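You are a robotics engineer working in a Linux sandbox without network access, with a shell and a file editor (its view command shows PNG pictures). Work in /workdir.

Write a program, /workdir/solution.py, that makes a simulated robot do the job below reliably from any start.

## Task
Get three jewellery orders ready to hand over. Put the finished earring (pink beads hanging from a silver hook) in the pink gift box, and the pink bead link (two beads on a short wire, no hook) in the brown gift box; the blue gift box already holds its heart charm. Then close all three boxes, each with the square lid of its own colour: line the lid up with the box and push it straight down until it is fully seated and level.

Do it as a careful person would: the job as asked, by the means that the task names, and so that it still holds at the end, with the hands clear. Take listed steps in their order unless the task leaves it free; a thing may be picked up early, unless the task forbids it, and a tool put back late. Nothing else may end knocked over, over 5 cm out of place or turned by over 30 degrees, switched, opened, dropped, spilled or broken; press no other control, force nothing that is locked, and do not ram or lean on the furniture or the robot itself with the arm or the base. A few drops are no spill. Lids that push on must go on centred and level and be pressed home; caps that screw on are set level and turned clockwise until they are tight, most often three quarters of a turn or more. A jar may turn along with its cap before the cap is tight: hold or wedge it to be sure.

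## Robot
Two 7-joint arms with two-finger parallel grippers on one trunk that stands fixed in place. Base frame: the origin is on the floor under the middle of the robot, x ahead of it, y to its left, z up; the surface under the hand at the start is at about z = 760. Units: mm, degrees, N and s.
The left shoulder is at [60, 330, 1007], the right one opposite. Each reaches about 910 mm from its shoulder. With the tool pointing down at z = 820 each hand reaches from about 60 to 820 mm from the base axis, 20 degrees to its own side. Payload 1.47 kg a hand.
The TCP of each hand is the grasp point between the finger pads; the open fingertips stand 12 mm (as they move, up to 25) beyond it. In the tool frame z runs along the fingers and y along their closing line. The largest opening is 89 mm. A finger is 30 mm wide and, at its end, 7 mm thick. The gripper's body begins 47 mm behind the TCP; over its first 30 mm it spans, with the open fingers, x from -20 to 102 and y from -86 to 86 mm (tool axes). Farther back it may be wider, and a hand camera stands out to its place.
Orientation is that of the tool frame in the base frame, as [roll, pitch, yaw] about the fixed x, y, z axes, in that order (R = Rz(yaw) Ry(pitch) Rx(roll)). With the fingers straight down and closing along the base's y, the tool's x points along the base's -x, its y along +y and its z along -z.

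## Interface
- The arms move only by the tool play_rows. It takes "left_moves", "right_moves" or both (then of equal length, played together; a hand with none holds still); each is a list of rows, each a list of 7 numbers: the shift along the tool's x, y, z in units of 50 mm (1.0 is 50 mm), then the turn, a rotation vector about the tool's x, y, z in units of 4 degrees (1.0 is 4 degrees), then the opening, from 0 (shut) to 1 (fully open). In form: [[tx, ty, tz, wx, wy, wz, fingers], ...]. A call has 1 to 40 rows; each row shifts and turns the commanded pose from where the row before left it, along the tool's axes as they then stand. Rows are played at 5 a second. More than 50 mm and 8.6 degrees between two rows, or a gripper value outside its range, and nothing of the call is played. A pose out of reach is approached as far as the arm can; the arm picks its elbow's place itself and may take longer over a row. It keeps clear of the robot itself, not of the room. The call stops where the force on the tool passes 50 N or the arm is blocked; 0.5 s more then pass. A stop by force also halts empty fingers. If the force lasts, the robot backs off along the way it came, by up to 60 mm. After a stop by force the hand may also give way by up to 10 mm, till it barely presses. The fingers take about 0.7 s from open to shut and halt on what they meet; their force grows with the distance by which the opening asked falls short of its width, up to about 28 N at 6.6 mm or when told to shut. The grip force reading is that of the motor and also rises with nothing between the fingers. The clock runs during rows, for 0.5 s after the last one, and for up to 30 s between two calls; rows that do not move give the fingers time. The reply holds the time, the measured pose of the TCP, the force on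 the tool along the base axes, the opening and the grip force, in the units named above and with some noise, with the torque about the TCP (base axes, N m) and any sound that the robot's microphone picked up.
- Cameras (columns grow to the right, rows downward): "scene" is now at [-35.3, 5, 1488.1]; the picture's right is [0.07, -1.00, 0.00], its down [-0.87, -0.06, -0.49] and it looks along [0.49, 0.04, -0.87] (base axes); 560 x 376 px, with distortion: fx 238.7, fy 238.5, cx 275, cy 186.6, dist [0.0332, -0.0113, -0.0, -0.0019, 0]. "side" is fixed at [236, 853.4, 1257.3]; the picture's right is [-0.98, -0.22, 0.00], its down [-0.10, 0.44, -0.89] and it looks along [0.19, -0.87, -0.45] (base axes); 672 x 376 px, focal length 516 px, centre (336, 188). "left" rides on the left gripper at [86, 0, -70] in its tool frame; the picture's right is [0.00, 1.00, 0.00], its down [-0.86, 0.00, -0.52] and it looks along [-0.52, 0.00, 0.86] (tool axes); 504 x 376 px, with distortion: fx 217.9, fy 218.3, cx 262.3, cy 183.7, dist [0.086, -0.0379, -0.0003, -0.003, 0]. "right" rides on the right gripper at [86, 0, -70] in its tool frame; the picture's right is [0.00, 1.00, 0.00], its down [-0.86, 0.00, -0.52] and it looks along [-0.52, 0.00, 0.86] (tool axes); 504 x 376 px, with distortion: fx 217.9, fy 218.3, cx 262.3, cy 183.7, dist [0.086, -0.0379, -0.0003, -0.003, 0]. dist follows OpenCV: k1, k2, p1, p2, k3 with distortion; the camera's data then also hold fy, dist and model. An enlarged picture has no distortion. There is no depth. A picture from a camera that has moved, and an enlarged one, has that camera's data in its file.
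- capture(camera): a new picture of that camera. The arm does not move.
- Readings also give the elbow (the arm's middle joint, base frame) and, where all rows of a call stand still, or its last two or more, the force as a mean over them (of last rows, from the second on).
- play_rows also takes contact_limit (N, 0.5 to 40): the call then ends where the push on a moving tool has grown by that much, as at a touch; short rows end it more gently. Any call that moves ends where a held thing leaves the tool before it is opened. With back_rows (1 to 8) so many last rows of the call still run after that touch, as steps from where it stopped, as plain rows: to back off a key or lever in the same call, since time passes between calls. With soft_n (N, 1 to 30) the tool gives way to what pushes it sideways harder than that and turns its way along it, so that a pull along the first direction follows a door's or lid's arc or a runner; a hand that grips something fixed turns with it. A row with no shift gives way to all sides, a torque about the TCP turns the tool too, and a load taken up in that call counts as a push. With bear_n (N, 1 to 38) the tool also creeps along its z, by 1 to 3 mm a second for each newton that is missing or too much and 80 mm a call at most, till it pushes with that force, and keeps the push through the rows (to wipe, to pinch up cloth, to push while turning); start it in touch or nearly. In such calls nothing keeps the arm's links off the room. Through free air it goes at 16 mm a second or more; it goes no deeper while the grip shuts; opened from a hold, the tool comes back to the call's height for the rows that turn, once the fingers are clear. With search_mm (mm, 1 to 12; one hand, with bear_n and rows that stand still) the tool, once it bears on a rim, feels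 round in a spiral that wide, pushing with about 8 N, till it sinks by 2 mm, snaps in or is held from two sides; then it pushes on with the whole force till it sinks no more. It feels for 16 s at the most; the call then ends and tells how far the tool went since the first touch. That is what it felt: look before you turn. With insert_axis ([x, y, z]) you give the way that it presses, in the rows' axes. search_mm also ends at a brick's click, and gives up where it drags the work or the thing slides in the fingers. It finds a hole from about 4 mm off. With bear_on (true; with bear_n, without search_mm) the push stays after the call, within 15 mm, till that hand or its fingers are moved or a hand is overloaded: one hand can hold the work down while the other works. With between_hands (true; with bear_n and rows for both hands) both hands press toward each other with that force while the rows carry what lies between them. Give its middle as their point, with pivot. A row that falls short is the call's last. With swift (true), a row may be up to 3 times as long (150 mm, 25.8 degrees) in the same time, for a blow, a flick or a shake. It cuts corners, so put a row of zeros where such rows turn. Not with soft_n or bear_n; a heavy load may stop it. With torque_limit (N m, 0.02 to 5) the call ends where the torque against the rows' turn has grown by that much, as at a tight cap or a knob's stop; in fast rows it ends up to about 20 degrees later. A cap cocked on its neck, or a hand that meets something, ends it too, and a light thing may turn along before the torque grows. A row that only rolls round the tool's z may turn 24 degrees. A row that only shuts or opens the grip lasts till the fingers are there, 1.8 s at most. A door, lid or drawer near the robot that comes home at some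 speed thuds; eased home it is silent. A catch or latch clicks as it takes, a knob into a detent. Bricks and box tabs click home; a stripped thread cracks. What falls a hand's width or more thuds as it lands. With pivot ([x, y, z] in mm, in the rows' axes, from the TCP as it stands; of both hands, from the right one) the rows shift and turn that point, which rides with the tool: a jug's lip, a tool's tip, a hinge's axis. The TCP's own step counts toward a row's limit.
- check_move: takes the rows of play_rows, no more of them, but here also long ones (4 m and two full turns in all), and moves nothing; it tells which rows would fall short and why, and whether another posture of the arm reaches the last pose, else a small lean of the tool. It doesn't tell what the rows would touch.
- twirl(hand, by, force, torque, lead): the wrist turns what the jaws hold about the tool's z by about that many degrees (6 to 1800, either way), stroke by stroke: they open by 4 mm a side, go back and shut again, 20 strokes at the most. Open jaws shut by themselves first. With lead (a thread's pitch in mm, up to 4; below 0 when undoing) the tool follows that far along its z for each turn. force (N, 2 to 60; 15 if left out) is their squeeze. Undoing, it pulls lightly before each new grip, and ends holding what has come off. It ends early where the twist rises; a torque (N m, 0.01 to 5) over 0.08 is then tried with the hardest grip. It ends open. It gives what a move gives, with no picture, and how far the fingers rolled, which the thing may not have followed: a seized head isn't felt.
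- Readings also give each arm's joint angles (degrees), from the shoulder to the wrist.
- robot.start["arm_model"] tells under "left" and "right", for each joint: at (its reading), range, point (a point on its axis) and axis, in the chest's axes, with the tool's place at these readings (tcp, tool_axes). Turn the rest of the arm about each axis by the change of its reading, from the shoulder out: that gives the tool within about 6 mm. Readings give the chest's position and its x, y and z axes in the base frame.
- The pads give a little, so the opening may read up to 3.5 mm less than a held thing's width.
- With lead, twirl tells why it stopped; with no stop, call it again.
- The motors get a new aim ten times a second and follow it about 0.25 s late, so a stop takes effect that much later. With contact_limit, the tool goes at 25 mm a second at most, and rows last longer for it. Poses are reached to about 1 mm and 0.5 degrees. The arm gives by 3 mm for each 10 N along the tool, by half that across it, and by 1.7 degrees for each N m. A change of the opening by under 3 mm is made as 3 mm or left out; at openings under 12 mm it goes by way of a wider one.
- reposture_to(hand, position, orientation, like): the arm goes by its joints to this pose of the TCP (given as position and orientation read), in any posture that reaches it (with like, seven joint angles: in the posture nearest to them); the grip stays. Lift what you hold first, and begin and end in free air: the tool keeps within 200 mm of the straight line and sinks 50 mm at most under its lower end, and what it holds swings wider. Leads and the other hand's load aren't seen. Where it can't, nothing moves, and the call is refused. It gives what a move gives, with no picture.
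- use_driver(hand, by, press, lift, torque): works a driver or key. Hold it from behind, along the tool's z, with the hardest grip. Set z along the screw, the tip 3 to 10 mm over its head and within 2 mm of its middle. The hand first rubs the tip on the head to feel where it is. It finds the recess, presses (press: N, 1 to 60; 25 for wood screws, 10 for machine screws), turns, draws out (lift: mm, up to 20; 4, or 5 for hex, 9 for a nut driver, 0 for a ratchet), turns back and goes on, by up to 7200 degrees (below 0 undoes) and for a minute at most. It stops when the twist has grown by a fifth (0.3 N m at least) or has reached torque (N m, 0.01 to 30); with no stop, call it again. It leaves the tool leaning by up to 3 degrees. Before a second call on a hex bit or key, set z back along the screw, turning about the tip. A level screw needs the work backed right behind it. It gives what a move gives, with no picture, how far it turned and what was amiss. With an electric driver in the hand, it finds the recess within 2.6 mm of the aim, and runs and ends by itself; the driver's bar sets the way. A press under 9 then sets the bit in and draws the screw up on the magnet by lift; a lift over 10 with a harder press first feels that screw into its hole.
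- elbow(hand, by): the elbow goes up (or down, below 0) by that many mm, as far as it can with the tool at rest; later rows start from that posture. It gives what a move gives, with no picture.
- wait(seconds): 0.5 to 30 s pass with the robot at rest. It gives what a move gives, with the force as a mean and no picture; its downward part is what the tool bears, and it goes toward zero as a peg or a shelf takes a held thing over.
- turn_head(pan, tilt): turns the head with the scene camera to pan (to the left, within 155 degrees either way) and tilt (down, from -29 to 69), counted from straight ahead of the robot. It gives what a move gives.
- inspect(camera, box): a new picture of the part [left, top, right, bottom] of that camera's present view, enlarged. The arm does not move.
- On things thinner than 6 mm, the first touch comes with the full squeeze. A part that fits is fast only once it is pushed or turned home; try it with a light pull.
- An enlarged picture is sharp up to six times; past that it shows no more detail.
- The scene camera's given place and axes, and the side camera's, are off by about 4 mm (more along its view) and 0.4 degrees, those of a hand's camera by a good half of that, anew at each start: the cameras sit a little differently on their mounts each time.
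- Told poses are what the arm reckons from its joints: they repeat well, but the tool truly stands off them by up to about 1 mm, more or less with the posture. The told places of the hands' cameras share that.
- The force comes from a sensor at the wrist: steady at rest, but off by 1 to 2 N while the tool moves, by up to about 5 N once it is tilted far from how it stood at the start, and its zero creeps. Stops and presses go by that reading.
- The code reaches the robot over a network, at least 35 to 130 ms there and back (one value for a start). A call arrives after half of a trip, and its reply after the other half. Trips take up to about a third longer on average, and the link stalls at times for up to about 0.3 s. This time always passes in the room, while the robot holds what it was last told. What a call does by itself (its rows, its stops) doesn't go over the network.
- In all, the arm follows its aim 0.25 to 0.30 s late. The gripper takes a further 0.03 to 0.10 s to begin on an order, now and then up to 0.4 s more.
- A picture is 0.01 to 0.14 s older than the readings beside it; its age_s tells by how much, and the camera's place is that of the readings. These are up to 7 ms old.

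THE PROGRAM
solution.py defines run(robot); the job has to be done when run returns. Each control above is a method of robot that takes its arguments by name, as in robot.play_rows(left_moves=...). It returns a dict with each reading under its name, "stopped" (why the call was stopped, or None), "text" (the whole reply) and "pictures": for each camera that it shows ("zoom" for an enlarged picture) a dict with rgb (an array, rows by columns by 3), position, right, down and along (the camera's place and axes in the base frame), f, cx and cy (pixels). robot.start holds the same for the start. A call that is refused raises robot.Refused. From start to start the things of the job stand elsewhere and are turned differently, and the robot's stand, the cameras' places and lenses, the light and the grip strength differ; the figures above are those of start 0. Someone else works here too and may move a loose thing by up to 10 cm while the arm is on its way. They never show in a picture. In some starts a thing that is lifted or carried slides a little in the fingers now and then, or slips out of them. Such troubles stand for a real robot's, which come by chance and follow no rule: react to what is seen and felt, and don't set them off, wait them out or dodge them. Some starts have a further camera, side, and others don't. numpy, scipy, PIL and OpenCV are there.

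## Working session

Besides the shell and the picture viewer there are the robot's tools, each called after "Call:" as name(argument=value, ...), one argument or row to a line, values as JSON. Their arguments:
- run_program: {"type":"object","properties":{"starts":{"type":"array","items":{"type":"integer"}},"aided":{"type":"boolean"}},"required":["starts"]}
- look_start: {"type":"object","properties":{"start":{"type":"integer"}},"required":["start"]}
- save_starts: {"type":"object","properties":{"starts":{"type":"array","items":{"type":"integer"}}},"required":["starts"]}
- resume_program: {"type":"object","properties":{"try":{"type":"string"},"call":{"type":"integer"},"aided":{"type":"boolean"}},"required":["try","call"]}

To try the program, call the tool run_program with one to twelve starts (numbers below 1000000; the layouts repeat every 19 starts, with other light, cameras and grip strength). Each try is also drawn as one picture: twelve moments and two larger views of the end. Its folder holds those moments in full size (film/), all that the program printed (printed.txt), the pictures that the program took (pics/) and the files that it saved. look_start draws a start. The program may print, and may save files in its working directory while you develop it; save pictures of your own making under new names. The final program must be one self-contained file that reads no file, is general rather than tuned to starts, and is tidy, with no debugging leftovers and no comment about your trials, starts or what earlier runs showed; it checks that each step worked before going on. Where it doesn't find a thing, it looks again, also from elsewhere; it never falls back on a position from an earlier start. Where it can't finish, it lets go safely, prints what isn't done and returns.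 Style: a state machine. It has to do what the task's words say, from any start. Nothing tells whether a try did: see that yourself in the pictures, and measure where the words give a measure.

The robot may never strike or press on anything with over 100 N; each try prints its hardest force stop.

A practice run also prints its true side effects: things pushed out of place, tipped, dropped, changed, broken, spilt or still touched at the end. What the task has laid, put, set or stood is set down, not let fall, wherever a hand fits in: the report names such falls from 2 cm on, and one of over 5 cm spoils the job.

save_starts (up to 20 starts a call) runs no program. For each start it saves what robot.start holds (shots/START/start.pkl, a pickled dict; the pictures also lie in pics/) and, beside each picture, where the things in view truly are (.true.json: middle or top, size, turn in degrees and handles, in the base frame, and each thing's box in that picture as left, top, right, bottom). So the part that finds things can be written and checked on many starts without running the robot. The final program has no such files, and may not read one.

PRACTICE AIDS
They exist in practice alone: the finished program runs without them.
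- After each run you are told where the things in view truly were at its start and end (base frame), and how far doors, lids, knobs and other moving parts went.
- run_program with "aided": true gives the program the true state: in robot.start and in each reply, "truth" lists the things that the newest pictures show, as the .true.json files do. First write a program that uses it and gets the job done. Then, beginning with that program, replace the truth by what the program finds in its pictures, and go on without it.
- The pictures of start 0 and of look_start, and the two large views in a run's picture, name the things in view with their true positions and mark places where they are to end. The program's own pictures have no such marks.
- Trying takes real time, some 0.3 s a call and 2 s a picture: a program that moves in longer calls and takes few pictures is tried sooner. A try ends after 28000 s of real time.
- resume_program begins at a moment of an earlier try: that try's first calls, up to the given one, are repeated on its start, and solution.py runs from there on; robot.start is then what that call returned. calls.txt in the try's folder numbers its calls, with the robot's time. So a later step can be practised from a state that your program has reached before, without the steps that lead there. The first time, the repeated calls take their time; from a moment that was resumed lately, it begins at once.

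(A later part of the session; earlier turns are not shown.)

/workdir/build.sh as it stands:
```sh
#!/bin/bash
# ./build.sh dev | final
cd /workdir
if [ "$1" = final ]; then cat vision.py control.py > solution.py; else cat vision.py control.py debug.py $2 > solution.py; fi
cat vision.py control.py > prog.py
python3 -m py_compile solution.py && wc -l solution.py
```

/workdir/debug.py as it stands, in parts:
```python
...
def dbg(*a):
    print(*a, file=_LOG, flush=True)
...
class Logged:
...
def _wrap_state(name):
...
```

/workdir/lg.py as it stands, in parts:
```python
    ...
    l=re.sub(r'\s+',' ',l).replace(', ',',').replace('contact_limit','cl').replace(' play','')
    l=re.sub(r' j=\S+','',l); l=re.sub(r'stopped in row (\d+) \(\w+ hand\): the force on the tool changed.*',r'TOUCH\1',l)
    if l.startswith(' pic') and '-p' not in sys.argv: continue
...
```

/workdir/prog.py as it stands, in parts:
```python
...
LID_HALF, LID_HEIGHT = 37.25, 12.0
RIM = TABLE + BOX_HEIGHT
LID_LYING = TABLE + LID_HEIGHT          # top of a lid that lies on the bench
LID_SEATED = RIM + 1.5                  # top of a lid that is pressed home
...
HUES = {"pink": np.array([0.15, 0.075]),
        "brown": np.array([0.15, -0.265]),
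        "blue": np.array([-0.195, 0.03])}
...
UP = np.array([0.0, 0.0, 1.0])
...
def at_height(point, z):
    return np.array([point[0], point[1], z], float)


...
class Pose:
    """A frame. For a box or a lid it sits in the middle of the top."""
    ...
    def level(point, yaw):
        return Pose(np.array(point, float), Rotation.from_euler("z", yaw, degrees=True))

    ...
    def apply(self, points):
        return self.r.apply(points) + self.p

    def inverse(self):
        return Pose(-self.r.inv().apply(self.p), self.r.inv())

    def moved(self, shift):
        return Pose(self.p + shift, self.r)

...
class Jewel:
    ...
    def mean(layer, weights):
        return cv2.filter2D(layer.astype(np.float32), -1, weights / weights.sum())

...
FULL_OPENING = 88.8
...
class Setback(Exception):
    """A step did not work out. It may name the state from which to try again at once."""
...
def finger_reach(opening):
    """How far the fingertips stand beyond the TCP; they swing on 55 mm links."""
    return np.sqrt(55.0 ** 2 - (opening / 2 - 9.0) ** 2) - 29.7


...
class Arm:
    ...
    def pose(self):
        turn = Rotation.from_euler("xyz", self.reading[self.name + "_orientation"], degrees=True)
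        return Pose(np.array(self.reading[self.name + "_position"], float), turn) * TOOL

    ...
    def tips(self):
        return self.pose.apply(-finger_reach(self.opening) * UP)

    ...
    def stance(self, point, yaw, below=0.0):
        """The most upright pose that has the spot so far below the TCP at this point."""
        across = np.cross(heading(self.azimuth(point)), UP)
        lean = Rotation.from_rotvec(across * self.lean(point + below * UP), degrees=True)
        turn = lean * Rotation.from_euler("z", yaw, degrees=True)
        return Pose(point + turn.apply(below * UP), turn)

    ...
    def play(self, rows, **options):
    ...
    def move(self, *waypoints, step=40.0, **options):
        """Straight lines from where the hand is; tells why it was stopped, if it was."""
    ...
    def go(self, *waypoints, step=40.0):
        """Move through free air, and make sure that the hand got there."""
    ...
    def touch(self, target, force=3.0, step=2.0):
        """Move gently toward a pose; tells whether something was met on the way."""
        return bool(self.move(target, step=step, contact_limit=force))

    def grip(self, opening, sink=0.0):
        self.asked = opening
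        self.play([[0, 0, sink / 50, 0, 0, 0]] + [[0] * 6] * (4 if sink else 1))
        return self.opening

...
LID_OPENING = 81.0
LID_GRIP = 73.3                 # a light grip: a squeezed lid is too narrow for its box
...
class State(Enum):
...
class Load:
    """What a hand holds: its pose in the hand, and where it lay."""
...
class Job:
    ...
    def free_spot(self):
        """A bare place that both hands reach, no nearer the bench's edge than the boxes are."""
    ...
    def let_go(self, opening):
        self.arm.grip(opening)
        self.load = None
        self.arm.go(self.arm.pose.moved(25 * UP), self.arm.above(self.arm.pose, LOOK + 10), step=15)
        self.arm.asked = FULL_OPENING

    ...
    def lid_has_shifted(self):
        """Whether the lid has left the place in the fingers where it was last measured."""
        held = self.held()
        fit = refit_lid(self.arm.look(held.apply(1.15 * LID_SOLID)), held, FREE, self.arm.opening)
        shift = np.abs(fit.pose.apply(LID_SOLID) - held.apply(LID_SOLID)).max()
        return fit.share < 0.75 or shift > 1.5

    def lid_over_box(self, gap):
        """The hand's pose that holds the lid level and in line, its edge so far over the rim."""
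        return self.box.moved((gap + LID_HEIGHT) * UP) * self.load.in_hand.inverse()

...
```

```bash
cd /workdir && for d in runs/035_start*; do grep RES $d/log.txt | awk '{ if ($2!=c) {c=$2; n=0; printf "\n%s ", c}; if (n++<7) printf "%s:%s/%s ", $3,$7,$8}'; done; echo; for s in 100 107; do awk '/== pick_lid/{f=1} /== align_lid/{f=0} f' runs/028_start$s/log.txt | grep -E "^==|play" | sed -E 's/ T=\[[^]]*\]//; s/ j=[-0-9,]*//; s/\{.contact_limit.: /cl/; s/stopped in row/STOP/' | cut -c1-140 | grep -B1 "op=7[34]" | head -12; done; grep -B5 -m2 RES runs/035_start100/log.txt | sed -E 's/ T=\[[^]]*\]//; s/ j=[-0-9,]*//' | cut -c1-140
```

```text
pink S:74.0/2.5 O:74.0/3.0 W:74.5/1.1 S:74.0/2.9 O:74.0/2.7 W:74.5/1.5 S:74.0/2.7 
brown O:74.0/3.6 W:74.5/1.2 S:74.0/3.0 O:74.0/2.2 W:74.5/0.9 S:74.0/2.5 O:74.0/3.4 
blue W:74.5/1.4 S:74.0/2.2 O:74.0/3.2 W:74.5/0.8 S:74.0/3.1 O:74.0/2.5 W:74.5/0.6 
pink S:74.0/2.0 O:74.0/2.6 W:74.5/1.7 S:74.0/2.1 O:74.0/2.3 W:74.5/1.1 S:74.0/2.1 
brown O:74.0/3.0 W:74.5/1.4 S:74.0/2.9 O:74.0/2.9 W:74.5/0.7 S:74.0/2.2 O:74.0/2.8 
blue W:74.5/0.6 S:74.0/2.9 O:74.0/2.6 W:74.5/0.7 S:74.0/2.8 O:74.0/2.7 W:74.5/1.0 
pink S:73.9/2.7 O:73.9/2.5 W:74.5/1.4 S:73.9/2.5 O:73.9/2.8 W:74.5/1.0 S:73.9/2.9 
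brown O:73.9/2.8 W:74.5/1.0 S:73.9/3.5 O:73.9/2.6 W:74.5/0.6 S:73.9/2.7 O:73.9/2.6 
blue W:74.5/0.9 S:73.9/2.6 O:73.9/2.6 W:74.5/0.3 S:73.9/3.5 O:73.9/2.8 W:74.5/1.2 
pink S:74.1/2.3 O:74.1/2.6 W:74.3/0.7 S:74.1/3.0 O:74.1/2.8 W:74.3/0.7 S:74.1/2.0 
brown O:74.1/2.8 W:74.3/1.0 S:74.1/2.4 O:74.1/2.2 W:74.3/1.1 S:74.1/3.1 O:74.1/2.8 
blue W:74.3/0.7 S:74.1/2.8 O:74.1/2.7 W:74.3/0.9 S:74.1/3.1 O:74.1/2.6 W:74.3/1.3 
pink S:74.0/2.1 O:74.0/2.8 W:74.4/0.6 S:74.0/3.2 O:74.0/3.1 W:74.4/0.6 S:74.0/2.8 
brown O:74.0/2.7 W:74.4/1.4 S:74.0/2.7 O:74.0/2.6 W:74.4/1.6 S:74.0/2.9 O:74.0/3.0 
blue W:74.4/0.6 S:74.0/2.2 O:74.0/3.1 W:74.4/0.5 S:74.0/2.6 O:74.4/2.2 W:74.4/1.4 
    106.9 play r n=5 cl3.0} pos=[483.3, -353.0, 778.6] rpy=[-0.2, 0.3, -127.4] F=[0.3, 0.1, -0.1] op=80.7/0.0 
    108.6 play r n=2  pos=[483.3, -353.4, 778.1] rpy=[-0.1, 0.0, -127.1] F=[0.1, 0.2, 0.0] op=74.0/1.1 STOP 2 (right hand): the held thing l
    109.8 play r n=3  pos=[483.4, -353.6, 793.0] rpy=[-0.1, 0.0, -127.0] F=[0.2, 0.1, -0.1] op=74.0/1.7 
--
    150.2 play r n=5 cl3.0} pos=[336.1, -167.5, 779.8] rpy=[-0.2, 0.2, -152.3] F=[0.3, 0.1, 0.0] op=80.7/0.1 
    151.8 play r n=2  pos=[336.2, -167.5, 779.5] rpy=[-0.3, 0.2, -152.3] F=[0.1, 0.1, 0.1] op=74.0/1.9 STOP 2 (right hand): the held thing l
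    153.0 play r n=3  pos=[336.4, -167.2, 794.6] rpy=[-0.2, 0.1, -152.3] F=[0.3, 0.1, -0.1] op=74.0/1.8 
--
    202.4 play l n=5 cl3.0} pos=[376.9, 266.4, 779.5] rpy=[-0.1, 0.2, 86.0] F=[0.4, -0.2, 0.6] op=80.7/0.0 
    203.6 play l n=2  pos=[377.0, 266.2, 779.6] rpy=[-0.1, 0.2, 85.9] F=[0.3, -0.2, 0.8] op=74.0/2.6 
    204.9 play l n=3  pos=[377.4, 266.7, 794.6] rpy=[0.1, 0.1, 85.9] F=[0.6, 0.0, 0.0] op=74.0/2.4 
    111.5 play r n=5 cl3.0} pos=[684.2, -315.8, 780.4] rpy=[-0.2, 0.3, -30.8] F=[0.2, -0.2, 0.1] op=80.7/0.1 
    112.7 play r n=2  pos=[684.3, -315.9, 780.7] rpy=[-0.2, 0.3, -30.8] F=[0.1, -0.3, 0.7] op=74.0/2.6 
    113.9 play r n=3  pos=[683.9, -315.4, 795.0] rpy=[-0.2, 0.3, -30.8] F=[0.1, -0.1, -0.3] op=74.0/2.9 
--
    149.8 play r n=5 cl3.0} pos=[487.7, -287.1, 781.5] rpy=[0.1, 0.1, -76.4] F=[-0.3, -0.1, 0.1] op=80.7/0.0 
    151.5 play r n=2  pos=[487.0, -287.1, 780.8] rpy=[-0.2, 0.2, -76.3] F=[-0.5, -0.3, 0.1] op=74.5/1.3 STOP 2 (right hand): the held thing 
    152.7 play r n=3  pos=[487.1, -287.6, 795.8] rpy=[-0.2, 0.2, -76.3] F=[-0.3, 0.0, -0.4] op=74.5/2.4 
--
    190.5 play l n=5 cl3.0} pos=[542.8, 496.0, 780.5] rpy=[-0.2, 0.3, 70.5] F=[0.1, 0.1, 0.1] op=80.7/0.0 
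    191.7 play l n=2  pos=[543.0, 495.9, 780.7] rpy=[-0.1, 0.3, 70.5] F=[0.2, 0.1, 0.4] op=74.0/2.6 
    192.9 play l n=3  pos=[542.1, 495.7, 795.5] rpy=[-0.1, 0.3, 70.5] F=[0.3, 0.1, -0.1] op=74.0/2.9 
     25.0 play r n=2  pos=[483.2, -353.7, 781.0] rpy=[0.0, -0.4, -127.0] F=[0.3, 0.1, -0.3] op=88.8/0.1 
     26.2 play r n=2  pos=[483.3, -353.7, 781.0] rpy=[0.4, -0.1, -127.0] F=[0.3, 0.0, 0.0] op=80.7/0.0 
     27.2 play r n=2 {'contact_limit': 3.0} pos=[483.4, -352.9, 783.2] rpy=[-0.3, 0.0, -127.5] F=[0.3, -0.2, -0.1] op=80.7/0.1 
     28.2 play r n=2 {'contact_limit': 3.0} pos=[483.6, -353.8, 780.8] rpy=[-0.3, 0.0, -127.0] F=[0.4, 0.0, 0.0] op=80.7/0.0 
     29.5 play r n=2  pos=[483.5, -353.7, 780.9] rpy=[-0.4, 0.0, -127.0] F=[0.3, 0.0, -0.1] op=74.0/2.5 
RES pink S 73.3 1.3 0 74.0 2.5 74.0 2.5
     30.7 play r n=2  pos=[483.3, -353.5, 780.9] rpy=[-0.2, 0.1, -127.0] F=[0.2, -0.1, 0.0] op=80.7/0.2 
     31.7 play r n=2 {'contact_limit': 3.0} pos=[483.6, -353.8, 784.3] rpy=[-0.2, 0.1, -127.0] F=[0.2, -0.1, 0.0] op=80.7/0.0 
     33.0 play r n=3 {'contact_limit': 3.0} pos=[483.4, -353.2, 779.8] rpy=[0.1, -0.3, -127.0] F=[0.4, -0.1, -0.2] op=80.7/0.1 
     34.3 play r n=2  pos=[484.1, -353.5, 779.9] rpy=[0.3, -0.2, -127.0] F=[0.2, -0.1, 0.2] op=74.0/3.0 
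RES pink O 73.3 1.3 0 74.0 3.0 74.0 3.0
```

```bash
cd /workdir && cat > t40.py <<'EOF'
import re,glob,collections,numpy as np
def calls(d):
    out=[];state=''
    for l in open(d+'/log.txt'):
        if l.startswith('=='): state=l.split()[1]
        m=re.match(r'\s+([\d.]+) (play|wait|repo) (\w) n=(\d+) (\{.*\})? ?pos=(\[.*?\]).*op=([\d.]+)/([\d.]+)',l)
        if m: out.append(dict(t=float(m[1]),h=m[3],n=int(m[4]),o=m[5],p=np.array(eval(m[6])),w=float(m[7]),f=float(m[8]),s=state,left='left the' in l))
        elif out and 'pic' in l: out[-1]['pic']=1
    return out
for name,pat in (('real',['runs/02[2348]_start*','runs/03[23]_start*']),('exp',['runs/035_start*'])):
    H=collections.defaultdict(collections.Counter)
    for d in sum((glob.glob(p) for p in pat),[]):
        C=calls(d)
        for a,b in zip(C,C[1:]):
            if b['n']==2 and not b['o'] and a['h']==b['h'] and np.linalg.norm(a['p']-b['p'])<2.5 and abs(a['w']-b['w'])>3 and not a.get('pic'):
                H[(round(a['w']/5)*5,round(b['w']/5)*5)][round(b['t']-a['t'],1)]+=1
    for k,v in sorted(H.items()):
        if sum(v.values())>40: print(name,k,sorted(v.items()))
EOF
python3 t40.py
```

```text
real (5, 15) [(1.1, 6), (1.2, 88), (1.3, 31), (1.4, 4), (1.6, 1), (1.7, 1), (1.8, 1), (2.0, 1), (2.1, 1)]
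real (20, 5) [(1.0, 1), (1.1, 6), (1.2, 57), (1.3, 26), (1.4, 21), (1.5, 17), (1.6, 4), (5.8, 1)]
real (75, 80) [(0.9, 2), (1.0, 20), (1.1, 14), (1.2, 102), (1.3, 51), (1.4, 6), (1.5, 1), (1.6, 1), (1.8, 1), (2.0, 1), (2.1, 1)]
real (80, 0) [(1.5, 9), (1.6, 136), (1.7, 42), (1.8, 3), (1.9, 4), (2.0, 2), (2.1, 1), (2.3, 1)]
real (80, 75) [(1.0, 1), (1.1, 7), (1.2, 130), (1.3, 43), (1.4, 4), (1.6, 4), (1.7, 7), (1.8, 2), (1.9, 1), (2.0, 1)]
exp (75, 80) [(1.0, 1), (1.1, 9), (1.2, 166), (1.3, 86), (1.4, 1), (1.5, 4), (1.6, 3)]
exp (75, 90) [(1.1, 9), (1.2, 300), (1.3, 155), (1.4, 16), (1.5, 9), (1.6, 5), (1.7, 6)]
exp (80, 75) [(1.0, 5), (1.1, 12), (1.2, 485), (1.3, 248), (1.4, 8), (1.5, 6), (1.6, 4), (1.7, 2)]
exp (90, 80) [(1.1, 7), (1.2, 300), (1.3, 182), (1.4, 11), (1.5, 4), (1.6, 5), (1.7, 1)]
```

```bash
cd /workdir && cat >> t40.py <<'EOF'
print()
for d in sorted(glob.glob('runs/028_start*')+glob.glob('runs/03[23]_start*')):
    C=calls(d); s=d[-3:]+' '
    for i,(a,b) in enumerate(zip(C,C[1:])):
        if b['s']=='pick_lid' and a['w']>79 and b['w']<76:
            nx=[c for c in C[i+2:i+9] if c['w']<76]
            s+='| %s %.1f>%.1f/%.1f (%.1f) z%.1f %s '%(b['h'],a['w'],b['w'],b['f'],np.mean([c['f'] for c in nx]),b['p'][2]-780,'K' if b['left'] else ' ')
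    print(s)
EOF
python3 t40.py | tail -36
```

```text
100 | r 80.7>74.0/1.1 (1.9) z-1.9 K | r 80.7>74.0/1.9 (2.2) z-0.5 K | l 80.7>74.0/2.6 (2.7) z-0.4   
101 | l 80.6>73.9/3.3 (2.9) z0.7   | r 81.6>74.2/1.3 (1.5) z0.4   | l 80.6>74.2/1.4 (1.1) z-0.2   
102 | r 81.5>74.2/2.0 (1.6) z0.1   | r 80.9>74.2/1.3 (1.1) z-1.2   | l 80.9>73.9/2.7 (2.4) z0.9   
103 | r 80.6>74.2/1.9 (1.0) z0.5   | r 80.6>73.9/2.4 (2.7) z0.3   | l 81.6>74.2/1.5 (1.5) z0.5   
104 | l 80.8>73.9/2.5 (2.5) z0.1   | r 80.8>73.9/2.5 (2.9) z0.7   | l 80.8>73.9/2.2 (2.8) z-0.4   
105 | r 80.7>74.1/2.7 (2.5) z0.1   | r 80.7>74.1/2.5 (2.8) z0.7   | l 80.7>74.1/2.5 (2.7) z0.4   
106 | r 80.9>74.1/3.0 (2.7) z0.5   | r 80.9>74.1/2.1 (2.6) z-0.1   | l 80.9>74.5/1.5 (1.1) z-0.3   
107 | r 80.7>74.0/2.6 (2.5) z0.7   | r 80.7>74.5/1.3 (1.7) z0.8 K | l 80.7>74.0/2.6 (2.6) z0.7   
108 | r 80.7>74.3/1.1 (1.3) z0.6   | r 80.7>74.3/1.7 (1.2) z0.2   | l 80.7>74.1/2.6 (2.7) z-0.1   
109 | r 80.6>74.5/1.0 (1.0) z1.0   | l 80.6>74.2/2.7 (2.3) z-0.2   
110 | r 80.9>74.1/2.5 (2.8) z0.4   | r 80.9>74.1/2.8 (2.6) z-0.1   | l 80.9>74.5/1.8 (1.5) z0.9   
111 | r 81.6>74.4/1.4 (1.7) z0.3   | r 80.8>74.0/3.1 (2.6) z0.2   | l 80.8>74.4/0.9 (1.4) z0.4   
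112 | r 80.8>74.0/3.2 (2.8) z0.5   | r 80.8>74.0/2.8 (2.8) z-0.1   | l 80.8>74.0/2.3 (2.7) z-0.2   
113 | r 80.8>74.0/2.1 (2.6) z0.2   | r 80.8>74.0/2.4 (2.9) z0.0   | l 80.8>74.0/2.5 (2.5) z0.2   
114 | r 80.9>73.9/2.6 (2.6) z-0.2   | r 80.9>74.5/1.2 (1.0) z0.6   | l 80.9>74.5/1.2 (1.6) z0.8   
115 | r 80.9>74.0/2.8 (2.6) z0.9   | l 81.6>74.4/1.7 (1.6) z0.5   | l 80.9>74.0/2.2 (2.6) z0.2   
116 | r 80.8>73.8/1.9 (2.6) z0.6   | r 80.8>73.8/2.7 (2.4) z-0.2   | l 80.8>73.8/1.9 (2.2) z0.4   
117 | r 80.9>74.5/1.1 (1.2) z0.0   | r 80.9>73.9/0.6 (1.2) z-0.3 K | l 80.9>74.5/0.9 (1.1) z0.1   
118 | r 80.7>73.9/2.6 (2.6) z1.3   | r 80.7>74.4/1.6 (1.5) z0.3   | l 80.7>74.4/1.0 (1.1) z0.0   
119 | r 80.8>74.5/1.2 (1.2) z0.4   | r 80.8>73.8/2.9 (2.7) z0.3   | l 81.5>74.5/1.5 (1.8) z-0.1   
120 | l 80.8>74.5/1.2 (1.1) z0.7   | r 80.8>74.5/0.9 (1.1) z-0.1   | l 80.8>74.0/2.4 (2.7) z0.9   
121 | r 80.7>74.1/1.7 (2.3) z0.3   | r 80.7>74.4/2.2 (2.3) z0.4   | l 80.7>74.1/2.5 (2.3) z0.7   
122 | r 80.8>74.0/1.8 (2.2) z0.3   | r 80.8>74.5/1.5 (1.2) z0.1   | l 80.8>74.0/2.5 (2.5) z0.7   
123 | r 80.8>74.0/2.6 (2.1) z-0.5   | r 80.8>74.0/2.2 (2.1) z-0.5   | l 80.8>74.0/2.3 (2.3) z0.2   
124 | r 80.8>74.1/2.5 (2.7) z0.1   | r 80.8>72.8/0.0 (0.4) z-0.1 K | r 80.8>73.2/0.4 (0.5) z-1.8   | l 80.8>74.1/2.9 (2.8) z0.2   
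125 | r 80.7>74.4/2.1 (1.3) z0.0   | r 80.7>74.4/0.7 (1.4) z0.5   | l 80.7>74.1/2.6 (2.7) z0.6   
126 | r 80.8>74.0/2.4 (2.8) z-0.1   | r 80.8>74.4/0.6 (1.0) z-0.4   | l 81.6>74.4/1.6 (1.5) z0.9   
127 | r 80.8>73.9/1.9 (2.5) z0.2   | r 80.8>74.3/0.9 (1.5) z-0.3   | l 80.8>73.9/2.8 (2.5) z0.3   
128 | r 80.9>74.4/1.2 (1.2) z0.5   | r 80.9>74.1/3.0 (2.5) z0.6   | l 80.9>74.4/1.4 (1.2) z0.7   
129 | r 80.7>74.5/0.7 (1.0) z0.3   | r 80.7>74.5/1.5 (1.1) z-0.6   | l 81.5>74.5/1.4 (1.5) z0.2   
130 | r 80.8>73.8/2.4 (2.7) z-0.8   | r 80.8>73.8/2.6 (2.9) z0.2   | l 80.8>74.5/1.4 (1.1) z0.0   
131 | r 80.8>74.0/2.5 (2.8) z-0.1   | r 80.8>74.0/2.5 (2.8) z-0.1   | l 80.8>74.0/3.2 (2.8) z-0.1   
132 | r 80.8>74.1/2.5 (2.1) z-0.3   | r 80.8>74.1/1.9 (2.5) z-0.4   | l 80.8>74.1/2.3 (2.4) z0.6   
133 | r 81.6>74.4/1.6 (1.6) z0.8   | r 80.8>74.4/0.9 (1.1) z1.1   | l 80.8>74.4/1.5 (1.9) z0.6 K 
134 | r 81.6>74.5/2.1 (1.9) z-0.8   | l 80.8>74.5/1.5 (1.0) z0.7   | l 80.8>74.0/2.8 (2.6) z0.1   
135 | r 80.9>73.9/2.7 (2.8) z0.1   | l 80.9>73.9/2.7 (2.8) z0.5   
```

```bash
cd /workdir && cat > exp13.py <<'EOF'

TRIES = 5
_dented = set()
def pick_lid(self):
    arm = self.arm
    grasp = self.lid if self.lid.tilt > 2 else Pose.level(self.lid.p, self.lid.yaw)
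    down = grasp * Pose.level((finger_reach(2 * LID_HALF) + 2.5 - LID_HEIGHT) * UP, 0)
    lift = down.r.apply(UP)
    arm.grip(LID_OPENING)
    arm.go(down.moved(35 * lift))
    if not arm.touch(down.moved(14 * lift), step=5):
        arm.touch(down, step=3)
    if arm.pose.p[2] > down.p[2] + 3:
        raise Setback("the fingers did not get down beside the lid")
    force = lambda: arm.reading[arm.name + "_grasp_force"]
    if self.colour not in _dented:
        _dented.add(self.colour)
        arm.grip(77.5); arm.grip(LID_OPENING); arm.grip(LID_GRIP)
        dbg("RES wiggle", arm.opening, force(), arm.reading["stopped"])
        arm.grip(LID_OPENING)
        for n in range(6):
            arm.grip(66.0); dbg("RES squeeze", arm.opening, force()); arm.grip(LID_OPENING)
            arm.grip(LID_GRIP); dbg("RES after", arm.opening, force()); w = arm.opening; f = force(); arm.grip(LID_OPENING)
            if f < 0.8: break
    ask = LID_GRIP
    while True:
        arm.grip(ask); dbg("RES regrip", round(ask, 1), arm.opening, force())
        if force() > 0.6 or ask < 69: break
        arm.grip(LID_OPENING); ask -= 0.5
    lying = self.lid.p[2] < LID_LYING + 2
    self.load = Load(arm.pose.inverse() * self.lid, self.lid if lying else Pose.level(self.free_spot(), 0))
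    del self.lids[self.colour]
    arm.go(arm.pose.moved(15 * UP), step=6)
    return State.ALIGN_LID
def push_lid(self):
    arm = self.arm
    caught = arm.touch(arm.pose.moved(-6 * UP), 4.0) or self.lid_has_shifted()
    dbg("RES caught", caught)
    if not caught:
        arm.touch(self.lid_over_box(LID_SEATED - RIM - LID_HEIGHT), 4.0)
    self.let_go(LID_OPENING - 2)
    return State.PRESS_LID
def press_lid(self):
    arm = self.arm
    down = arm.stance(at_height(self.box.p, LID_SEATED), self.box.yaw, finger_reach(0))
    arm.grip(0.0)
    arm.go(down.moved(16 * UP))
    if not arm.touch(down.moved(-4 * UP), step=1.5):
        raise Setback("no lid is to be felt on the box")
    zs = [arm.tips[2]]
    for f in (12, 20, 30):
        arm.play([[0] * 6] * 8, bear_n=f); zs.append(arm.tips[2])
        if arm.tips[2] < LID_SEATED + 0.7: break
    dbg("RES press", np.round(np.array(zs) - LID_SEATED, 1))
    arm.move(down.moved(15 * UP), step=8)
    arm.asked = FULL_OPENING
    return State.CHECK_LID
Job.pick_lid, Job.push_lid, Job.press_lid = pick_lid, push_lid, press_lid
for _n in ("pick_lid", "push_lid", "press_lid"): _wrap_state(_n)
_as = Job.after_setback
def _after(self, trouble):
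    import io, contextlib
    with contextlib.redirect_stdout(io.StringIO()):
        return _as(self, trouble)
Job.after_setback = _after
def run(robot):
    job = Job(Logged(robot)); job.todo = list(HUES)
    try:
        job.run()
    finally:
        pickle.dump(_PICS, open("pics.pkl", "wb"))
EOF
./build.sh dev exp13.py
```

```text
1512 solution.py
```

Call:
run_program(
  starts=[124,117,129,120,133],
)

```text
start 124: the program ran to its end; ended at 402 s after 326 calls; force stops 0; side effects: none; picture: runs/036_start124/film.png
truly, at the start (base frame, mm): gift box middle [484.0, -112.0, 773.0], turned -79.0 degrees; gift box middle [376.0, 160.0, 773.0], turned -160.0 degrees; gift box lid middle [521.0, -258.0, 766.0], turned 85.0 degrees; gift box lid middle [446.0, 44.0, 766.0], turned -121.0 degrees; gift box lid middle [362.0, 341.0, 766.0], turned 118.0 degrees; gift box middle [480.0, 160.0, 773.0], turned -90.0 degrees; heart charm middle [489.0, 160.0, 762.0], turned -90.0 degrees; sorting dish middle [650.0, -150.0, 772.0], turned -90.0 degrees; round-nose pliers handle middle [582.0, -5.0, 766.0], turned to -0.0 degrees (shut 0.0, open 15.0); round-nose pliers middle [607.0, -2.0, 766.0], turned -90.0 degrees; steel bangle middle [700.0, -235.0, 762.0], turned -90.0 degrees; brass bangle middle [670.0, -320.0, 762.0], turned -90.0 degrees; sponge middle [630.0, -430.0, 776.0]; sorting dish middle [630.0, 430.0, 772.0], turned -90.0 degrees
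truly, at the end (base frame, mm): gift box middle [466.0, -121.0, 773.0], turned -76.0 degrees; gift box middle [376.0, 160.0, 773.0], turned -161.0 degrees; gift box lid middle [375.0, 160.0, 781.0], turned -161.0 degrees; gift box lid middle [469.0, -119.0, 787.0], turned -166.0 degrees; gift box lid middle [481.0, 159.0, 781.0], turned 90.0 degrees; gift box middle [481.0, 160.0, 773.0], turned -90.0 degrees; bead drop middle [537.0, -359.0, 763.0], turned to -60.6 degrees (shut -125.0, open 125.0); sponge middle [630.0, -430.0, 776.0]; sorting dish middle [630.0, 430.0, 772.0], turned -90.0 degrees; water jug middle [680.0, -575.0, 832.0], turned -70.0 degrees
truly, parts that move: round-nose pliers handle turns from 0 (shut) to 15 (open) degrees: -0 at the start, -0 to -0 on the way, -0 at the end; kitchen scale tare button slides from 0 (shut) to 2 (open) mm: -0 at the start, -0 to -0 on the way, -0 at the end; bead drop turns from -125 (shut) to 125 (open) degrees: -60.6 at the start, -60.6 to -60.6 on the way, -60.6 at the end; cleaner time key slides from 0 (shut) to 2 (open) mm: -0 at the start, -0 to -0 on the way, -0 at the end; flat-nose pliers handle turns from 0 (shut) to 24 (open) degrees: -0 at the start, -0 to -0 on the way, -0 at the end
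Both pieces are packed and all three boxes are closed.

start 117: the program ran to its end; ended at 419 s after 344 calls; force stops 0; side effects: none; picture: runs/036_start117/film.png
truly, at the start (base frame, mm): bead link middle [613.0, 21.0, 763.0], turned -15.0 degrees; gift box middle [449.0, -136.0, 773.0], turned 149.0 degrees; bead earring middle [526.0, -240.0, 761.0], turned 7.0 degrees; gift box middle [475.0, 103.0, 773.0], turned -79.0 degrees; gift box lid middle [583.0, -110.0, 766.0], turned 144.0 degrees; gift box lid middle [448.0, -347.0, 766.0], turned -82.0 degrees; gift box lid middle [601.0, 492.0, 766.0], turned -147.0 degrees; gift box middle [580.0, 160.0, 773.0], turned -90.0 degrees; bead drop middle [531.0, -256.0, 763.0], turned to -60.6 degrees (shut -125.0, open 125.0); sponge middle [730.0, -430.0, 776.0]; brass bangle middle [770.0, -320.0, 762.0], turned -90.0 degrees; sorting dish middle [750.0, -150.0, 772.0], turned -90.0 degrees; steel bangle middle [800.0, -235.0, 762.0], turned -90.0 degrees; water jug middle [780.0, -575.0, 832.0], turned -70.0 degrees; heart charm middle [589.0, 160.0, 762.0], turned -90.0 degrees; round-nose pliers handle middle [682.0, -5.0, 766.0], turned to -0.0 degrees (shut 0.0, open 15.0)
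truly, at the end (base frame, mm): gift box middle [450.0, -135.0, 773.0], turned 149.0 degrees; bead earring middle [526.0, -240.0, 761.0], turned 7.0 degrees; gift box middle [475.0, 103.0, 773.0], turned -79.0 degrees; gift box lid middle [475.0, 103.0, 781.0], turned -169.0 degrees; gift box lid middle [450.0, -135.0, 781.0], turned -31.0 degrees; gift box lid middle [594.0, 153.0, 786.0], turned -179.0 degrees; gift box middle [587.0, 153.0, 773.0], turned -89.0 degrees; bead drop middle [531.0, -256.0, 763.0], turned to -60.6 degrees (shut -125.0, open 125.0)
truly, parts that move: bead drop turns from -125 (shut) to 125 (open) degrees: -60.6 at the start, -60.6 to -60.6 on the way, -60.6 at the end; round-nose pliers handle turns from 0 (shut) to 15 (open) degrees: -0 at the start, -0 to -0 on the way, -0 at the end; cleaner time key slides from 0 (shut) to 2 (open) mm: -0 at the start, -0 to -0 on the way, -0 at the end; flat-nose pliers handle turns from 0 (shut) to 24 (open) degrees: -0 at the start, -0 to -0 on the way, -0 at the end; top drawer unit drawer slides from 0 (shut) to 455 (open) mm: 0 at the start, 0 to 0 on the way, 0 at the end; kitchen scale tare button slides from 0 (shut) to 2 (open) mm: -0 at the start, -0 to -0 on the way, -0 at the end
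Not done: the blue box is not closed.

start 129: the program ran to its end; ended at 204 s after 160 calls; force stops 0; side effects: none; picture: runs/036_start129/film.png
truly, at the start (base frame, mm): gift box middle [409.0, 47.0, 773.0], turned 35.0 degrees; gift box middle [583.0, -32.0, 773.0], turned 160.0 degrees; gift box lid middle [585.0, -344.0, 766.0], turned -160.0 degrees; gift box lid middle [413.0, -100.0, 766.0], turned -172.0 degrees; gift box lid middle [475.0, 233.0, 766.0], turned -133.0 degrees; gift box middle [530.0, 110.0, 773.0], turned -90.0 degrees; round-nose pliers handle middle [632.0, -55.0, 766.0], turned to -0.0 degrees (shut 0.0, open 15.0); round-nose pliers middle [657.0, -52.0, 766.0], turned -90.0 degrees; kitchen scale tare button middle [624.0, 615.0, 779.0], slid to -0.0 (shut 0.0, open 2.0); sorting dish middle [700.0, -200.0, 772.0], turned -90.0 degrees; heart charm middle [539.0, 110.0, 762.0], turned -90.0 degrees; steel bangle middle [750.0, -285.0, 762.0], turned -90.0 degrees; brass bangle middle [720.0, -370.0, 762.0], turned -90.0 degrees
truly, at the end (base frame, mm): gift box middle [409.0, 47.0, 773.0], turned 36.0 degrees; gift box middle [583.0, -31.0, 773.0], turned 160.0 degrees; gift box lid middle [583.0, -31.0, 781.0], turned -110.0 degrees; gift box lid middle [409.0, 47.0, 781.0], turned 126.0 degrees; gift box lid middle [529.0, 111.0, 781.0], turned -180.0 degrees; gift box middle [529.0, 110.0, 773.0], turned -90.0 degrees; kitchen scale tare button middle [624.0, 615.0, 779.0], slid to -0.0 (shut 0.0, open 2.0)
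truly, parts that move: round-nose pliers handle turns from 0 (shut) to 15 (open) degrees: -0 at the start, -0 to -0 on the way, -0 at the end; kitchen scale tare button slides from 0 (shut) to 2 (open) mm: -0 at the start, -0 to -0 on the way, -0 at the end; top drawer unit drawer slides from 0 (shut) to 455 (open) mm: 0 at the start, 0 to 0 on the way, 0 at the end; flat-nose pliers handle turns from 0 (shut) to 24 (open) degrees: -0 at the start, -0 to -0 on the way, -0 at the end; bead drop turns from -125 (shut) to 125 (open) degrees: -60.6 at the start, -60.6 to -60.6 on the way, -60.6 at the end
Both pieces are packed and all three boxes are closed.

start 120: the program ran to its end; ended at 269 s after 202 calls; force stops 0; side effects: none; picture: runs/036_start120/film.png
truly, at the start (base frame, mm): gift box middle [374.0, 157.0, 773.0], turned 135.0 degrees; gift box middle [676.0, 6.0, 773.0], turned -82.0 degrees; gift box lid middle [512.0, -77.0, 766.0], turned -122.0 degrees; gift box lid middle [341.0, -187.0, 766.0], turned 71.0 degrees; gift box lid middle [510.0, 314.0, 766.0], turned -26.0 degrees; gift box middle [480.0, 110.0, 773.0], turned -90.0 degrees; heart charm middle [489.0, 110.0, 762.0], turned -90.0 degrees; sorting dish middle [630.0, 380.0, 772.0], turned -90.0 degrees; round-nose pliers handle middle [582.0, -55.0, 766.0], turned to -0.0 degrees (shut 0.0, open 15.0); round-nose pliers middle [607.0, -52.0, 766.0], turned -90.0 degrees; bead drop middle [468.0, -404.0, 763.0], turned to -60.6 degrees (shut -125.0, open 125.0); sorting dish middle [650.0, -200.0, 772.0], turned -90.0 degrees
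truly, at the end (base frame, mm): gift box middle [376.0, 156.0, 773.0], turned 134.0 degrees; gift box middle [675.0, 6.0, 773.0], turned -82.0 degrees; gift box lid middle [675.0, 6.0, 781.0], turned 98.0 degrees; gift box lid middle [376.0, 156.0, 781.0], turned 44.0 degrees; gift box lid middle [480.0, 109.0, 781.0], turned -180.0 degrees; gift box middle [480.0, 110.0, 773.0], turned -90.0 degrees; bead drop middle [468.0, -404.0, 763.0], turned to -60.6 degrees (shut -125.0, open 125.0); kitchen scale tare button middle [574.0, 615.0, 779.0], slid to -0.0 (shut 0.0, open 2.0); sponge middle [630.0, -480.0, 776.0]
truly, parts that move: round-nose pliers handle turns from 0 (shut) to 15 (open) degrees: -0 at the start, -0 to -0 on the way, -0 at the end; bead drop turns from -125 (shut) to 125 (open) degrees: -60.6 at the start, -60.6 to -60.6 on the way, -60.6 at the end; kitchen scale tare button slides from 0 (shut) to 2 (open) mm: -0 at the start, -0 to -0 on the way, -0 at the end; flat-nose pliers handle turns from 0 (shut) to 24 (open) degrees: -0 at the start, -0 to -0 on the way, -0 at the end; hook eye turns from 0 (shut) to 70 (open) degrees: -0 at the start, -0 to -0 on the way, -0 at the end; hook eye turns from 0 (shut) to 70 (open) degrees: -0 at the start, -0 to -0 on the way, -0 at the end; hook eye turns from 0 (shut) to 70 (open) degrees: -0 at the start, -0 to -0 on the way, -0 at the end; hook eye turns from 0 (shut) to 70 (open) degrees: -0 at the start, -0 to -0 on the way, -0 at the end
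Both pieces are packed and all three boxes are closed.

start 133: the program ran to its end; ended at 194 s after 147 calls; force stops 0; side effects: none; picture: runs/036_start133/film.png
truly, at the start (base frame, mm): bead link middle [557.0, 375.0, 763.0], turned -149.0 degrees; gift box middle [344.0, -22.0, 773.0], turned -69.0 degrees; gift box middle [488.0, -68.0, 773.0], turned 152.0 degrees; gift box lid middle [429.0, -323.0, 766.0], turned 112.0 degrees; gift box lid middle [345.0, -160.0, 766.0], turned 160.0 degrees; gift box lid middle [360.0, 162.0, 766.0], turned 70.0 degrees; gift box middle [480.0, 160.0, 773.0], turned -90.0 degrees; heart charm middle [489.0, 160.0, 762.0], turned -90.0 degrees; round-nose pliers handle middle [582.0, -5.0, 766.0], turned to -0.0 degrees (shut 0.0, open 15.0); round-nose pliers middle [607.0, -1.0, 766.0], turned -90.0 degrees; bead drop middle [529.0, -296.0, 763.0], turned to -60.6 degrees (shut -125.0, open 125.0); sorting dish middle [630.0, 430.0, 772.0], turned -90.0 degrees; flat-nose pliers handle middle [784.0, 75.0, 764.0], turned to -0.0 degrees (shut 0.0, open 24.0); sorting dish middle [650.0, -150.0, 772.0], turned -90.0 degrees; flat-nose pliers middle [789.0, 36.0, 765.0], turned -90.0 degrees
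truly, at the end (base frame, mm): bead link middle [557.0, 375.0, 763.0], turned -149.0 degrees; gift box middle [344.0, -22.0, 773.0], turned -69.0 degrees; gift box middle [488.0, -68.0, 773.0], turned 152.0 degrees; gift box lid middle [489.0, -68.0, 781.0], turned 151.0 degrees; gift box lid middle [344.0, -22.0, 781.0], turned -159.0 degrees; gift box lid middle [480.0, 160.0, 781.0], turned 0.0 degrees; gift box middle [481.0, 160.0, 773.0], turned -90.0 degrees; bead drop middle [529.0, -296.0, 763.0], turned to -60.6 degrees (shut -125.0, open 125.0); sponge middle [630.0, -430.0, 776.0]; sorting dish middle [630.0, 430.0, 772.0], turned -90.0 degrees; water jug middle [680.0, -575.0, 832.0], turned -70.0 degrees
truly, parts that move: round-nose pliers handle turns from 0 (shut) to 15 (open) degrees: -0 at the start, -0 to -0 on the way, -0 at the end; bead drop turns from -125 (shut) to 125 (open) degrees: -60.6 at the start, -60.6 to -60.6 on the way, -60.6 at the end; flat-nose pliers handle turns from 0 (shut) to 24 (open) degrees: -0 at the start, -0 to -0 on the way, -0 at the end; kitchen scale tare button slides from 0 (shut) to 2 (open) mm: -0 at the start, -0 to -0 on the way, -0 at the end; cleaner time key slides from 0 (shut) to 2 (open) mm: -0 at the start, -0 to -0 on the way, -0 at the end
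Both pieces are packed and all three boxes are closed.
```

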